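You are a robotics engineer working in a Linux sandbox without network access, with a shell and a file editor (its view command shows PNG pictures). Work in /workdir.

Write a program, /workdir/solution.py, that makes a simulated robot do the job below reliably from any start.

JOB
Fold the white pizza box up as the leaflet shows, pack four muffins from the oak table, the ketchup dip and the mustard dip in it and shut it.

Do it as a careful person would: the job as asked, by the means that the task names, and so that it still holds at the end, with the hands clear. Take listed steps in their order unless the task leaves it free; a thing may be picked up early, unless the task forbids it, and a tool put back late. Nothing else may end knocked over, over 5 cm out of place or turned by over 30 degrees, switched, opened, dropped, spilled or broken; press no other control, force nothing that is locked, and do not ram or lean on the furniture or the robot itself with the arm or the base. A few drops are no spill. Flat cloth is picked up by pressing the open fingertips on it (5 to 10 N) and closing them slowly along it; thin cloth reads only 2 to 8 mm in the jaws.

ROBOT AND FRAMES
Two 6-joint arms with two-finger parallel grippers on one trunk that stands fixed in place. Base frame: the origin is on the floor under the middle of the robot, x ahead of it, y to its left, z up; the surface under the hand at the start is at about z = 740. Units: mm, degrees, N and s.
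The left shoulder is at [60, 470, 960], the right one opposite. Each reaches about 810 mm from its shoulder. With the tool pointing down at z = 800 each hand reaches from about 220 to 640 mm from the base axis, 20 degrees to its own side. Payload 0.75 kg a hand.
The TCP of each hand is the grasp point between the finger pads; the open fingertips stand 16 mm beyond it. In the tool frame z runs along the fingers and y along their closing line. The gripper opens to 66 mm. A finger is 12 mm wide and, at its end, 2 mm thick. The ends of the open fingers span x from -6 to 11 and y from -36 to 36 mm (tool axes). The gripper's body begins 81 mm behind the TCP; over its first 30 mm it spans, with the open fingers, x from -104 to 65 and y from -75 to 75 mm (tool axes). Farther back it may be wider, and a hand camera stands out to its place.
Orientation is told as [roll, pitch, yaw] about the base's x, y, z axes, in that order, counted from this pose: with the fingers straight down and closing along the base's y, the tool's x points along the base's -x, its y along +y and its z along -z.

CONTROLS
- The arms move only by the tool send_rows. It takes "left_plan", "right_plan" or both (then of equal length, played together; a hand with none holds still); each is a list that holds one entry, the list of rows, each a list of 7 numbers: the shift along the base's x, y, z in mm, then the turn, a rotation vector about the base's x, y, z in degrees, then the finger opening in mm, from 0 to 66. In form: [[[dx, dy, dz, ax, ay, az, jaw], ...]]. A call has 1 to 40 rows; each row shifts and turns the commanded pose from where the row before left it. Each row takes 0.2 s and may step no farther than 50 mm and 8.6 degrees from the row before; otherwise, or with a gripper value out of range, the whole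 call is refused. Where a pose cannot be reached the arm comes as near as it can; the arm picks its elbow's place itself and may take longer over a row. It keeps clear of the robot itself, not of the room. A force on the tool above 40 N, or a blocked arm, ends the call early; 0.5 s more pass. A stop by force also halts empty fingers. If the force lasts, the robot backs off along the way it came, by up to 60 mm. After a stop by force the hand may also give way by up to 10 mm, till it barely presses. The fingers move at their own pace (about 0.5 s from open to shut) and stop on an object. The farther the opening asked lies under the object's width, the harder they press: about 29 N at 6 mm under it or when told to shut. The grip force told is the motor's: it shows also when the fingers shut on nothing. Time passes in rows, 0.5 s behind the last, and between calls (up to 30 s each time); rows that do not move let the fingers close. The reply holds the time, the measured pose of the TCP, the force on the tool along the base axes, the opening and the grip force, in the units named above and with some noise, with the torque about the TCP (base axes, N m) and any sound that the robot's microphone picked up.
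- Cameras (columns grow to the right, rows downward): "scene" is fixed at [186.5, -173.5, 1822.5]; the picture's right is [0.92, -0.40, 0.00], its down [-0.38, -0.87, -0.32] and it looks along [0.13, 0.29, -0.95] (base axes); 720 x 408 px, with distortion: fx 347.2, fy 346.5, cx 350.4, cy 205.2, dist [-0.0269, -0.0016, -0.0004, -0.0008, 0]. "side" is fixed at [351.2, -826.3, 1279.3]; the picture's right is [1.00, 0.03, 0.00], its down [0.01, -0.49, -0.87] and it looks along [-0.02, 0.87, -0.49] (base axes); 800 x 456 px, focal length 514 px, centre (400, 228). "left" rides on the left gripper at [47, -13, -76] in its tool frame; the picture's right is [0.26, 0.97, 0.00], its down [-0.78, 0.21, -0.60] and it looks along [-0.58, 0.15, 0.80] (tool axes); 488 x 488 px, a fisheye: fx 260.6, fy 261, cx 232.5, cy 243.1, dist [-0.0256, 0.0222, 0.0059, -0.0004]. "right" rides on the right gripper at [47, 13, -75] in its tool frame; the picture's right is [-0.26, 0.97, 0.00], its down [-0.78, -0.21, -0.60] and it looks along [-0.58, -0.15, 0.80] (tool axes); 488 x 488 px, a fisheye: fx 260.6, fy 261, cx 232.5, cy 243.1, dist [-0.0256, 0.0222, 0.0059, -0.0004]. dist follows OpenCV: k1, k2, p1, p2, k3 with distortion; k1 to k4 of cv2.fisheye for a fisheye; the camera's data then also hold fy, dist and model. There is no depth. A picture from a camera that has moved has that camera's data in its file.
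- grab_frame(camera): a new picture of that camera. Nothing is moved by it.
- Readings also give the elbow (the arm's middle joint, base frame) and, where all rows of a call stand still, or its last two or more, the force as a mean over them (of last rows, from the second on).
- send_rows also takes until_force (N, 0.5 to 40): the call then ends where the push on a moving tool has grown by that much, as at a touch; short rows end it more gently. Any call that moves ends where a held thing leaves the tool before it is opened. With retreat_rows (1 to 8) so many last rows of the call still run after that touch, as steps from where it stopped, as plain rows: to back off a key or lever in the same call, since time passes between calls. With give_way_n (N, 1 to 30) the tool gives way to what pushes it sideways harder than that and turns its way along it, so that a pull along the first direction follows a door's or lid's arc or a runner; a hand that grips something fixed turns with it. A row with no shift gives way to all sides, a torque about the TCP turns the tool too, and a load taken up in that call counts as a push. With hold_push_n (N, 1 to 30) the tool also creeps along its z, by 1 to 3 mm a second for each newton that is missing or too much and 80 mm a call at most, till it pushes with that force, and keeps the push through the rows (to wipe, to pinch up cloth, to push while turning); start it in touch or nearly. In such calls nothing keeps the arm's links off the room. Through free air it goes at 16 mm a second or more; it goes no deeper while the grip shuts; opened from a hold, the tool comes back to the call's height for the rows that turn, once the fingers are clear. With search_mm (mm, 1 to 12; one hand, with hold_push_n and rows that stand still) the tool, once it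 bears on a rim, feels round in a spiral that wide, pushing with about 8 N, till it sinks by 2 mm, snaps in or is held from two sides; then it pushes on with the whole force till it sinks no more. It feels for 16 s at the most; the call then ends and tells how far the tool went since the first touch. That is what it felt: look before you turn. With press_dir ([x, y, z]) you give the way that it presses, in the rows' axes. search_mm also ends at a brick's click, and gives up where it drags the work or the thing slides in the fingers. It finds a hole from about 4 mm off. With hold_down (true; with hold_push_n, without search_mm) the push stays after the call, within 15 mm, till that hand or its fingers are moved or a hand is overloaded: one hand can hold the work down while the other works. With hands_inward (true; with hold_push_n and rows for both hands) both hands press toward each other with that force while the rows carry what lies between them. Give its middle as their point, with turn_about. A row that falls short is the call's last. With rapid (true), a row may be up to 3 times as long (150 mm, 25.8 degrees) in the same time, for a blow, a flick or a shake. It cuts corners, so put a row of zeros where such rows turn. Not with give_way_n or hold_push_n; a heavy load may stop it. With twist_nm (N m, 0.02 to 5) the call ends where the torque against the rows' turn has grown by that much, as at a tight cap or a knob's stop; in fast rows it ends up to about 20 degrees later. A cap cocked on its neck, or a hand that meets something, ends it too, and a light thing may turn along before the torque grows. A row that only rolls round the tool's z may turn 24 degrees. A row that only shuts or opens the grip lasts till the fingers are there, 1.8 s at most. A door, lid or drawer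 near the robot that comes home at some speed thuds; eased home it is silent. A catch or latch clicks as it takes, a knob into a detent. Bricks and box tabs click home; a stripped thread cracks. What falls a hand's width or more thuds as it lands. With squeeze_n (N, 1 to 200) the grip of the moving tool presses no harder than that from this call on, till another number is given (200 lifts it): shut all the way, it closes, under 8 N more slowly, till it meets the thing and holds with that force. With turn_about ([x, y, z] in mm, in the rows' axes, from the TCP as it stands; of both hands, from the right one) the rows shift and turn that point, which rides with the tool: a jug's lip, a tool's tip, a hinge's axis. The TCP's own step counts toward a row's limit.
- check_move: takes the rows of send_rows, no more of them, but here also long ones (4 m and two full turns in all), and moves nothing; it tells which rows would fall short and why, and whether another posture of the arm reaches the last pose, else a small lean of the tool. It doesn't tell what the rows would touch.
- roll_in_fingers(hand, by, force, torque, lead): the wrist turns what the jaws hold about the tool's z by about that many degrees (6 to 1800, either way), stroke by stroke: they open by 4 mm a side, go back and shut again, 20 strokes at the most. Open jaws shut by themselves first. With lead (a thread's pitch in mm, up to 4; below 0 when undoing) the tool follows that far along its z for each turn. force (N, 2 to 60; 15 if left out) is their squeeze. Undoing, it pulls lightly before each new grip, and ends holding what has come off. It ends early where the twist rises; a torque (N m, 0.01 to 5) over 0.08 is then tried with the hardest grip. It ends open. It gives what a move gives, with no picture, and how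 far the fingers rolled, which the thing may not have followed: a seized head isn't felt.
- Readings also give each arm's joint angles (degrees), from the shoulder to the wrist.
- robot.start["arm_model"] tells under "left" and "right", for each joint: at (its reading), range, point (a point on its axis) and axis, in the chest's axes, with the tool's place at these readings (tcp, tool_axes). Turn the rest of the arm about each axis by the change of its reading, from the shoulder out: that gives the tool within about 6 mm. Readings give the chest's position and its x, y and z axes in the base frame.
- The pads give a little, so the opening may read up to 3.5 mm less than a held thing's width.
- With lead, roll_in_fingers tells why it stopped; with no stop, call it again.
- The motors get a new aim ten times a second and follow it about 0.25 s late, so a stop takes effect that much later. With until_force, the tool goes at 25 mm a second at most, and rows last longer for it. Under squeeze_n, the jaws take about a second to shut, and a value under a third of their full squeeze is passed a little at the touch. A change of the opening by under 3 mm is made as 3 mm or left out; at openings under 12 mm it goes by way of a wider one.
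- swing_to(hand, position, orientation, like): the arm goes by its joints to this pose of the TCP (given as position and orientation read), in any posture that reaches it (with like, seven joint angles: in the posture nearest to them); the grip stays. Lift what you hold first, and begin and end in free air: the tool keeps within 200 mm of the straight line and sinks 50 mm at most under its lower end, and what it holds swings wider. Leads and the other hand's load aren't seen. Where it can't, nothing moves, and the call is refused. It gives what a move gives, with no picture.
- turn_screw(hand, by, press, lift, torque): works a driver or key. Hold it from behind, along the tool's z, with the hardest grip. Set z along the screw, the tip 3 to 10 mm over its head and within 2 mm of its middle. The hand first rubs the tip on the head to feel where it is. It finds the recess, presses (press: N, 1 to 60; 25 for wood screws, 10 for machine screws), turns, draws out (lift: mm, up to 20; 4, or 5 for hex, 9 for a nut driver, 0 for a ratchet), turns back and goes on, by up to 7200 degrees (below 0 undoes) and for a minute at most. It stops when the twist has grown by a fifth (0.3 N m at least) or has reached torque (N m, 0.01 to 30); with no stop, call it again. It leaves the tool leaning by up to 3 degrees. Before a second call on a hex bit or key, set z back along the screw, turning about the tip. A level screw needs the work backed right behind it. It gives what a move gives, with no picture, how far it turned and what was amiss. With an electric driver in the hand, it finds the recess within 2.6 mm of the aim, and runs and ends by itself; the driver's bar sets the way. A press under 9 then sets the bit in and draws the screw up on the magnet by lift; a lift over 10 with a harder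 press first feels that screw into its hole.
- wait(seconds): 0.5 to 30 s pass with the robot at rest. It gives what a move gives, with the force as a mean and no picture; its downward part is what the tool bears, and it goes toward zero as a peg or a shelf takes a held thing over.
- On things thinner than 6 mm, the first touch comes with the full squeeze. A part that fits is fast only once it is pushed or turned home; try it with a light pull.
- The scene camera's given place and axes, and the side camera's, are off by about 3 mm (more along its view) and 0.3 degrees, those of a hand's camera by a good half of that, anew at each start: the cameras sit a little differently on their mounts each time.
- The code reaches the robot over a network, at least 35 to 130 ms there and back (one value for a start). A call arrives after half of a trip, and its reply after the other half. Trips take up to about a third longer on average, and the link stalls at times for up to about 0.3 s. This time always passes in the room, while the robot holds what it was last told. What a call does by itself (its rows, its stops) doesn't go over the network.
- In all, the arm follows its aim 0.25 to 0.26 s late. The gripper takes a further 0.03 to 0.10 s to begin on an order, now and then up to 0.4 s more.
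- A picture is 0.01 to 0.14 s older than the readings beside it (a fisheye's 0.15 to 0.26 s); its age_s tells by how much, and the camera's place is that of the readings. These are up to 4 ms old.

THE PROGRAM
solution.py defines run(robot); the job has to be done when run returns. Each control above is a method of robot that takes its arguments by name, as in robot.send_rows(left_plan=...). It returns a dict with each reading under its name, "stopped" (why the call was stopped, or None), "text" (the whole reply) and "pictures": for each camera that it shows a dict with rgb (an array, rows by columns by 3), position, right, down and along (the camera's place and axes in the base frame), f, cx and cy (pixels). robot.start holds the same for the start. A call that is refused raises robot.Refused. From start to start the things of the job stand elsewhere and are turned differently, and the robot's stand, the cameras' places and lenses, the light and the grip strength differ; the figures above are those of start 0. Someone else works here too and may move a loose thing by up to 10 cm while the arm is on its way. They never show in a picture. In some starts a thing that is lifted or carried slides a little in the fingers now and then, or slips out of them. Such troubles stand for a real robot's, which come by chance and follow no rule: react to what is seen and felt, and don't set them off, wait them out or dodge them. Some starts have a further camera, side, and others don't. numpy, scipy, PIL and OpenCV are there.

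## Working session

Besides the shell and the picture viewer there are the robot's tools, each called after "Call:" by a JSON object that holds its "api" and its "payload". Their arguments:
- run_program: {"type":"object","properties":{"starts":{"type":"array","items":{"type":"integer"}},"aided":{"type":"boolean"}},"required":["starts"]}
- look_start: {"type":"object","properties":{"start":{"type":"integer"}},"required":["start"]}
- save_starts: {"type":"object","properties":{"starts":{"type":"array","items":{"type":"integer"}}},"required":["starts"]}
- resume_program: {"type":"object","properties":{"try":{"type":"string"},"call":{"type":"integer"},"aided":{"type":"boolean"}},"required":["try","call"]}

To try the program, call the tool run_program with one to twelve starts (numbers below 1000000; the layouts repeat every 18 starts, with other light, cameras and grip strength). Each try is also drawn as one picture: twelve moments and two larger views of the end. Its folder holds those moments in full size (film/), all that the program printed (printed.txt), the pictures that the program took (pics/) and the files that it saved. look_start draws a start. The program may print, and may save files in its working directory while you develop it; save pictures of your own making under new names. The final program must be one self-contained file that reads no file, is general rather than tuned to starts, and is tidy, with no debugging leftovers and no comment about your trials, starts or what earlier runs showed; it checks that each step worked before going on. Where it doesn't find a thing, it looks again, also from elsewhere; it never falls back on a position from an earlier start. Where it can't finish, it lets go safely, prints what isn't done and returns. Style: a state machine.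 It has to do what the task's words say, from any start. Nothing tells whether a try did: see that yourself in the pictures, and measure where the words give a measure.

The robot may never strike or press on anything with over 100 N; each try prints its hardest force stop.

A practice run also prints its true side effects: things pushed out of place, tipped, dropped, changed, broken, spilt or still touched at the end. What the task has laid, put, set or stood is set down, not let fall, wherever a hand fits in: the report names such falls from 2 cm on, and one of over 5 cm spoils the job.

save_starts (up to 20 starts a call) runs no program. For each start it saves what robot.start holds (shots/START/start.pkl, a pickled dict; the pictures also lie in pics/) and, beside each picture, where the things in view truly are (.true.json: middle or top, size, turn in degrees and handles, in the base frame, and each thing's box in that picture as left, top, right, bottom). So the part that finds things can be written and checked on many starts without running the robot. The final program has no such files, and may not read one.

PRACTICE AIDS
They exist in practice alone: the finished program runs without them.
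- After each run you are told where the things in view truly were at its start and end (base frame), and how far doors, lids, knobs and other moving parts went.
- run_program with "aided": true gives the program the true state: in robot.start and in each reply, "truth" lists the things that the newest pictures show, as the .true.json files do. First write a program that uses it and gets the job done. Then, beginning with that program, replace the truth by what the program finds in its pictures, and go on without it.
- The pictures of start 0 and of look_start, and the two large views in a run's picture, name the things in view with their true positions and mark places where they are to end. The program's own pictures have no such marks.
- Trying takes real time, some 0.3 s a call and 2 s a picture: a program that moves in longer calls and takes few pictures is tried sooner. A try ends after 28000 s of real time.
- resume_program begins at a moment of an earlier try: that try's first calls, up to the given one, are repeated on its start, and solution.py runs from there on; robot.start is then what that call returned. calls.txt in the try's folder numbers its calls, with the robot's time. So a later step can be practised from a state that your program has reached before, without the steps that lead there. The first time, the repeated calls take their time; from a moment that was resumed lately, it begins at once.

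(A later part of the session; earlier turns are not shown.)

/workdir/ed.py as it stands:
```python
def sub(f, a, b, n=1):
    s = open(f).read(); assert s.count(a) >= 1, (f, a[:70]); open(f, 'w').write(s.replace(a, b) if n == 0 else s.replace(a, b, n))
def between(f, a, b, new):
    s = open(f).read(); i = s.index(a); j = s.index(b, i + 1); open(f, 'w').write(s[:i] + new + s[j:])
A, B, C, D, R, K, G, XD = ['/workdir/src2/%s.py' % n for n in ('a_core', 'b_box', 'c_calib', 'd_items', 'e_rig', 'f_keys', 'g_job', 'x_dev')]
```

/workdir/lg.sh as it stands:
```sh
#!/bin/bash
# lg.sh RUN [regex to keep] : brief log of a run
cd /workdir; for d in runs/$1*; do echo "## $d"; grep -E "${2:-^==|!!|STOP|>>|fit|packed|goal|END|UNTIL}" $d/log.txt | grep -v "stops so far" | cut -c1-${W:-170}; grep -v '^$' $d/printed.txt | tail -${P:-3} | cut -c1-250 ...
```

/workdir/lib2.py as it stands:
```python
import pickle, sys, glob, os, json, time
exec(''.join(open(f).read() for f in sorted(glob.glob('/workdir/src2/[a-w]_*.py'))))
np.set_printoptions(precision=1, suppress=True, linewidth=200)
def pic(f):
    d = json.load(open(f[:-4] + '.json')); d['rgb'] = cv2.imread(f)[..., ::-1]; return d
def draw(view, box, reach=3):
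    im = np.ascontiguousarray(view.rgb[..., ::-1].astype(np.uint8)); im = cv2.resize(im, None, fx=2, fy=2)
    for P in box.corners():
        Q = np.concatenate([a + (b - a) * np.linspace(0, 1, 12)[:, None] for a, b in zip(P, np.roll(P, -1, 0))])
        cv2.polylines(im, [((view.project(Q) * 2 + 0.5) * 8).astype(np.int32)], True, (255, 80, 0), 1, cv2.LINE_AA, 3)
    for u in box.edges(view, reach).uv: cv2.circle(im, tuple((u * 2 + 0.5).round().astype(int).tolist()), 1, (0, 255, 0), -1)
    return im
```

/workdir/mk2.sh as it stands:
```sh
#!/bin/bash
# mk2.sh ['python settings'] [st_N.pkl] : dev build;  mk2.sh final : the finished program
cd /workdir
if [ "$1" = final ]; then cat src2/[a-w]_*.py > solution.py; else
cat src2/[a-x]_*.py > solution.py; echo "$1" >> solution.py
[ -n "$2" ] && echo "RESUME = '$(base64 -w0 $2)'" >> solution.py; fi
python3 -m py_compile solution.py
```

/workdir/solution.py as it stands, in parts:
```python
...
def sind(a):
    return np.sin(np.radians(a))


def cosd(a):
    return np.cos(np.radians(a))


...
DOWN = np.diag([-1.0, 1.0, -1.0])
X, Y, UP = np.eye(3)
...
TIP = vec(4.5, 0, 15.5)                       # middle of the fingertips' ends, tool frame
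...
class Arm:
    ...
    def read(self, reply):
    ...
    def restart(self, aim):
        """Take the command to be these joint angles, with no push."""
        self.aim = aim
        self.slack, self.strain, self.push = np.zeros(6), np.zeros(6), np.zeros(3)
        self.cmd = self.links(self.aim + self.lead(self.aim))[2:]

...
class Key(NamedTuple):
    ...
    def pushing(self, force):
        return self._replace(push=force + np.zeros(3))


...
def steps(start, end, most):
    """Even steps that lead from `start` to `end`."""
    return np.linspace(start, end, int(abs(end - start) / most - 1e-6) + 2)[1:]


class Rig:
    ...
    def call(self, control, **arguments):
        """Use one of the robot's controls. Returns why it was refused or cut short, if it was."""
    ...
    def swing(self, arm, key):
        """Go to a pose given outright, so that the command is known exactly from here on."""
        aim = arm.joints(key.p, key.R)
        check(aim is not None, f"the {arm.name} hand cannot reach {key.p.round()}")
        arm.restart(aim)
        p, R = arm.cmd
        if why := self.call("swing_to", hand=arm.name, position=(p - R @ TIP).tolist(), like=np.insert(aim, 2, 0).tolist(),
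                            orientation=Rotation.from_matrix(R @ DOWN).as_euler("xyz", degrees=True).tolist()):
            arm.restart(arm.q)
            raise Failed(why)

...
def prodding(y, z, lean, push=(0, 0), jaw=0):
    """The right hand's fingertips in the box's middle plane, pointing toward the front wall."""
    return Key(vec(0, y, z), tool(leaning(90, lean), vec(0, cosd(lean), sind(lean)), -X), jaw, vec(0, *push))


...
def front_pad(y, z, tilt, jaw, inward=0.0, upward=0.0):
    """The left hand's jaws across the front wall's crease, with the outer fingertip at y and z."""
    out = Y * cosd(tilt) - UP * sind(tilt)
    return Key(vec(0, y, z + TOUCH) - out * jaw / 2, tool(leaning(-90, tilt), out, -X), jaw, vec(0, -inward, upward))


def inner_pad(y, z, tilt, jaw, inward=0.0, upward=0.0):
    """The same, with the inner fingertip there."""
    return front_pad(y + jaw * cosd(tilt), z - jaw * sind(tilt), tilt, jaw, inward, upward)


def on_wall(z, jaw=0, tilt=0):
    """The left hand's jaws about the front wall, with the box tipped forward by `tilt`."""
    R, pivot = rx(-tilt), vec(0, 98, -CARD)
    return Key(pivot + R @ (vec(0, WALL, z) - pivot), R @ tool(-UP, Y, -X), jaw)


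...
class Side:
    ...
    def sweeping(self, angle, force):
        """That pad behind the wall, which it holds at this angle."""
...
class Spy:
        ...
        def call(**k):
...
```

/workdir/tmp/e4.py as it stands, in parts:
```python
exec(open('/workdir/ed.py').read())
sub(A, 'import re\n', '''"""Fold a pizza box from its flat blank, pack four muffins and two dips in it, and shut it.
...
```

```bash
cd /workdir && ./lg.sh 077 '^==|!!|STOP|>>|packed|goal|END' | cut -c1-260; tail -1 runs/077_start103/log.txt
```

```text
## runs/077_start103
== PACK call 280 t 0 
!! FAILED 299 the mustard is not where it was set down 
== RECOVER call 299 t 767 
== SURVEY call 308 t 780 
 goal [397 10 0] [('muff', 421, 336), ('muff', 253, 329), ('muff', 326, 351), ('muff', 532, 334), ('ketc', 343, -451), ('must', 468, -447)]
== PACK call 311 t 782 
!! FAILED 370 the muffin is not where it was set down 
== RECOVER call 370 t 874 
== SURVEY call 379 t 886 
 goal [397 10 0] [('muff', 421, 336), ('muff', 252, 329), ('muff', 326, 351), ('muff', 534, 334)]
== PACK call 382 t 889 
!! FAILED 421 the muffin is not where it was set down 
== RECOVER call 421 t 942 
== SURVEY call 430 t 954 
 goal [397 10 0] [('muff', 416, 291), ('muff', 252, 329), ('muff', 325, 351)]
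== PACK call 433 t 956 
!! FAILED 472 the muffin is not where it was set down 
== RECOVER call 472 t 1008 
== SURVEY call 481 t 1021 
 goal [397 10 0] [('muff', 253, 329), ('muff', 342, 147)]
== PACK call 486 t 1025 
 packed [('must', 53, -36), ('ketc', 1, -35), ('muff', 56, 33), ('muff', 0, 34), ('muff', -52, -35), ('muff', -55, 33)]
== SHUT call 526 t 1079 
END 562 1151 s; real 264 [('muff', 58, 35, 16, 0), ('muff', 2, 35, 16, 0), ('muff', -52, -35, 21, 73), ('muff', -52, 35, 16, 0), ('ketc', 3, -34, 15, 0), ('must', 55, -35
The box is folded, packed and shut.
END 562 1151 s; real 264 [('muff', 58, 35, 16, 0), ('muff', 2, 35, 16, 0), ('muff', -52, -35, 21, 73), ('muff', -52, 35, 16, 0), ('ketc', 3, -34, 15, 0), ('must', 55, -35, 15, 0)]
```

View /workdir/runs/077_start103/film.png

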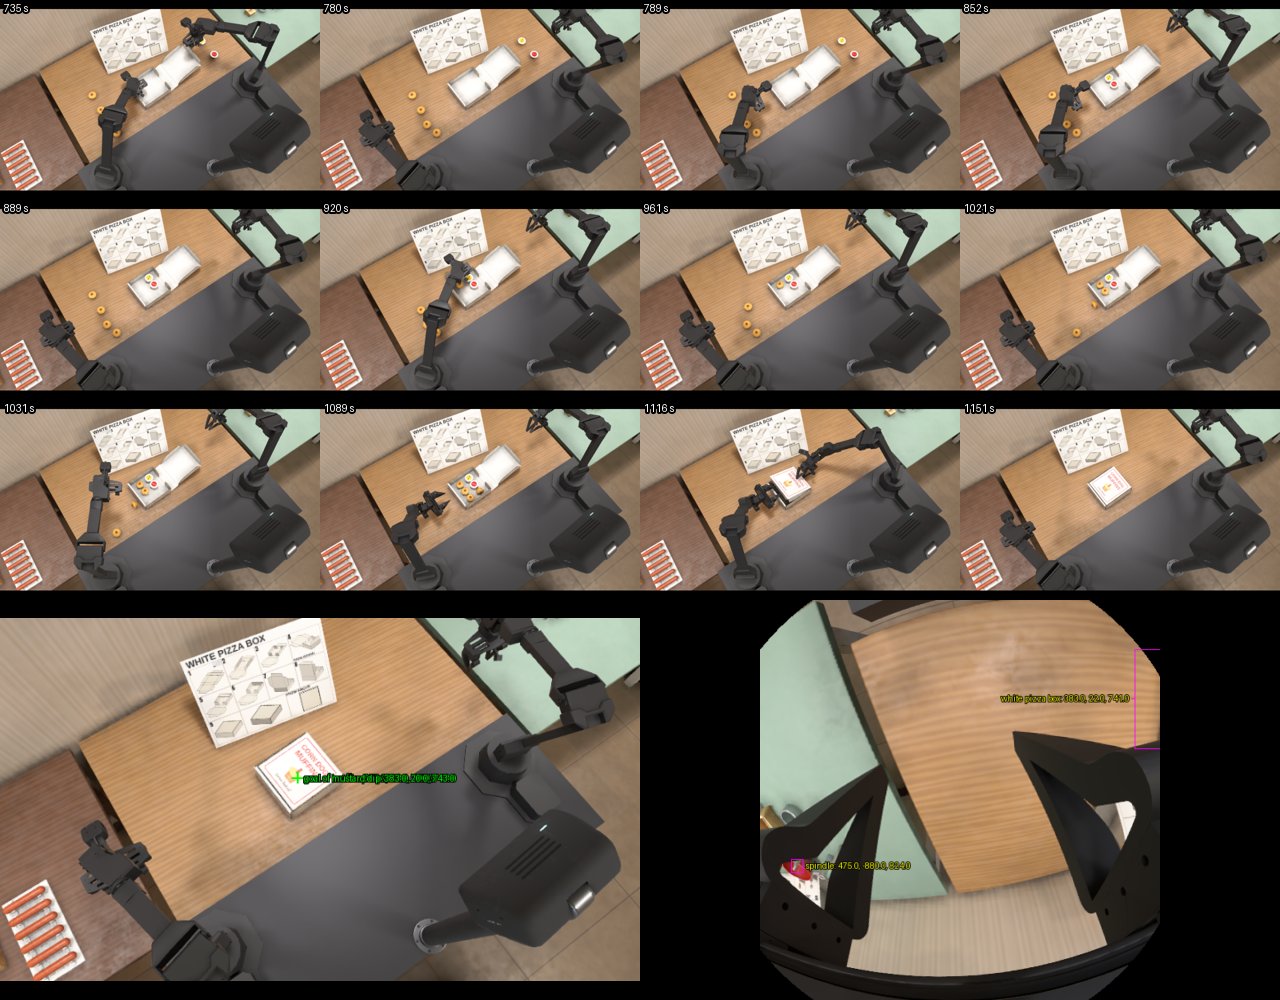

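```bash
cd /workdir && ./mk2.sh final && python3 - <<'EOF'
import ast, re, collections
src = open('/workdir/solution.py').read(); tree = ast.parse(src)
words = collections.Counter(re.findall(r'[A-Za-z_]\w*', src))
for n in ast.walk(tree):
    names = []
    if isinstance(n, (ast.FunctionDef, ast.ClassDef)): names = [n.name] + ([a.arg for a in n.args.args] if isinstance(n, ast.FunctionDef) else [])
    elif isinstance(n, ast.Name) and isinstance(n.ctx, ast.Store): names = [n.id]
    elif isinstance(n, ast.Attribute) and isinstance(n.ctx, ast.Store): names = [n.attr]
    elif isinstance(n, ast.alias): names = [n.asname or n.name]
    for k in names:
        if words[k] < 2: print('once:', k)
for f in ast.walk(tree):
    if isinstance(f, ast.FunctionDef):
        st = {n.id for n in ast.walk(f) if isinstance(n, ast.Name) and isinstance(n.ctx, ast.Store)} | {a.arg for a in f.args.args}
        ld = {n.id for n in ast.walk(f) if isinstance(n, ast.Name) and isinstance(n.ctx, ast.Load)}
        if st - ld - {'_', 'self'}: print(f.name, st - ld)
print(max(map(len, src.split('\n'))), len(src.split('\n')), [i + 1 for i, l in enumerate(src.split('\n')) if len(l) > 120])
EOF
grep -n '#' solution.py | grep -v '^[0-9]*: *# --' | cut -c1-170; python3 smoke.py | tail -1 | cut -c1-80
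```

```text
once: least_squares
once: survey
once: align
once: recover
once: far_side
once: near_side
once: back_ears
once: front_ears
125 1619 [329, 803, 1076, 1258, 1325, 1346, 1401, 1404]
95:TIP = vec(4.5, 0, 15.5)                       # middle of the fingertips' ends, tool frame
98:STIFFNESS = vec(150, 250, 230, 60, 150, 30)    # N m per radian
848:TOUCH = 1.0                                    # the pads touch this far ahead of the fingertips
849:WALL = 93.3                                    # the middle of the doubled front wall
971:# Places in the box, the left hand's first and the right hand's last, with the most lean that each has room for.
973:# Calibration views: place over the blank, then the hand's veer, lean and roll.
1204:                press = (17 - 6 * along @ rz(arm.heading(start)) @ X) * -UP    # a hand that reaches out digs in
Could not find the muffins and the dips: not found: ketchup. Not done: fold up t
```

```bash
cd /workdir && sed -i '/^from scipy.optimize import least_squares/d' src2/a_core.py && ./mk2.sh final && awk 'length > 120 {print FILENAME": "NR": "$0}' solution.py
```

```text
solution.py: 328:     wing = np.array([(86.8, -161), (98, -162.6), (106, -168), (118, -182), (136, -213.6), (136, -310.8), (86.8, -329.7)])
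solution.py: 802:         if why := self.call("swing_to", hand=arm.name, position=(p - R @ TIP).tolist(), like=np.insert(aim, 2, 0).tolist(),
solution.py: 1075:         """With the hands out of the way, search the table for the box: turned by these angles, in any of these shapes."""
solution.py: 1257:         self.go(arm, [sweep.sweeping(a, 3) for a in (start, *steps(start, end, 5))] + [sweep.sweeping(end, 8 + again)], 50)
solution.py: 1324:         self.go(arm, [front_pad(96.6 + depth * cosd(a), depth * sind(a) - 3, 5, 60, 10, min(2 * a - 3, 1) - 10 * sind(a))
solution.py: 1345:             self.go(arm, [inner_pad(y, z, 28, 55, force) for y, z, force in ((160, 80, 1), (125, 92, 1), (99, 98, 2))], 50)
solution.py: 1400:             self.go(self.left, [on_wall(25, 0, tilt) for tilt in range(18, -1, -2)] + [on_wall(25).pushing(-6 * UP)], 30)
solution.py: 1403:             self.go(arm, [prodding(-128, 75, 58, (1, 0)), prodding(-112, 52, 55, (2, 0)), prodding(-99, 45, 50, (6, 0))], 40)
```

```bash
cd /workdir && cat > tmp/e5.py <<'EOF'
exec(open('/workdir/ed.py').read())
sub(B, '(118, -182), (136, -213.6), (136, -310.8), (86.8, -329.7)])', '(118, -182),\n                     (136, -213.6), (136, -310.8), (86.8, -329.7)])')
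between(R, '        if why := self.call("swing_to"', '            arm.restart(arm.q)\n            raise', '''        if why := self.call("swing_to", hand=arm.name, position=(p - R @ TIP).tolist(),
                            orientation=Rotation.from_matrix(R @ DOWN).as_euler("xyz", degrees=True).tolist(),
                            like=np.insert(aim, 2, 0).tolist()):
''')
sub(G, 'With the hands out of the way, search the table for the box: turned by these angles, in any of these shapes.', 'With the hands away, search the table for the box: turned by these angles, in any of these shapes.')
sub(G, '*steps(start, end, 5))] + [sweep.sweeping(end, 8 + again)], 50)', '*steps(start, end, 5))]\n                + [sweep.sweeping(end, 8 + again)], 50)')
sub(G, '''front_pad(96.6 + depth * cosd(a), depth * sind(a) - 3, 5, 60, 10, min(2 * a - 3, 1) - 10 * sind(a))
''', '''front_pad(96.6 + depth * cosd(a), depth * sind(a) - 3, 5, 60,
                                10, min(2 * a - 3, 1) - 10 * sind(a))
''')
sub(G, '''[inner_pad(y, z, 28, 55, force) for y, z, force in ((160, 80, 1), (125, 92, 1), (99, 98, 2))], 50)''', '''[inner_pad(y, z, 28, 55, force) for y, z, force in (
                (160, 80, 1), (125, 92, 1), (99, 98, 2))], 50)''')
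sub(G, '''range(18, -1, -2)] + [on_wall(25).pushing(-6 * UP)], 30)''', '''range(18, -1, -2)]
                    + [on_wall(25).pushing(-6 * UP)], 30)''')
sub(G, '''[prodding(-128, 75, 58, (1, 0)), prodding(-112, 52, 55, (2, 0)), prodding(-99, 45, 50, (6, 0))], 40)''', '''[prodding(y, z, lean, (force, 0)) for y, z, lean, force in (
                (-128, 75, 58, 1), (-112, 52, 55, 2), (-99, 45, 50, 6))], 40)''')
EOF
python3 tmp/e5.py && ./mk2.sh final && awk 'length > 120' solution.py; python3 smoke.py | tail -1 | cut -c1-80; python3 mock2.py 400 | tail -1; cp -r src2 tmp/src2_078; cp solution.py tmp/final_078.py
```

```text
Could not find the muffins and the dips: not found: ketchup. Not done: fold up t
400.0 0 0 DONE 193 631
```

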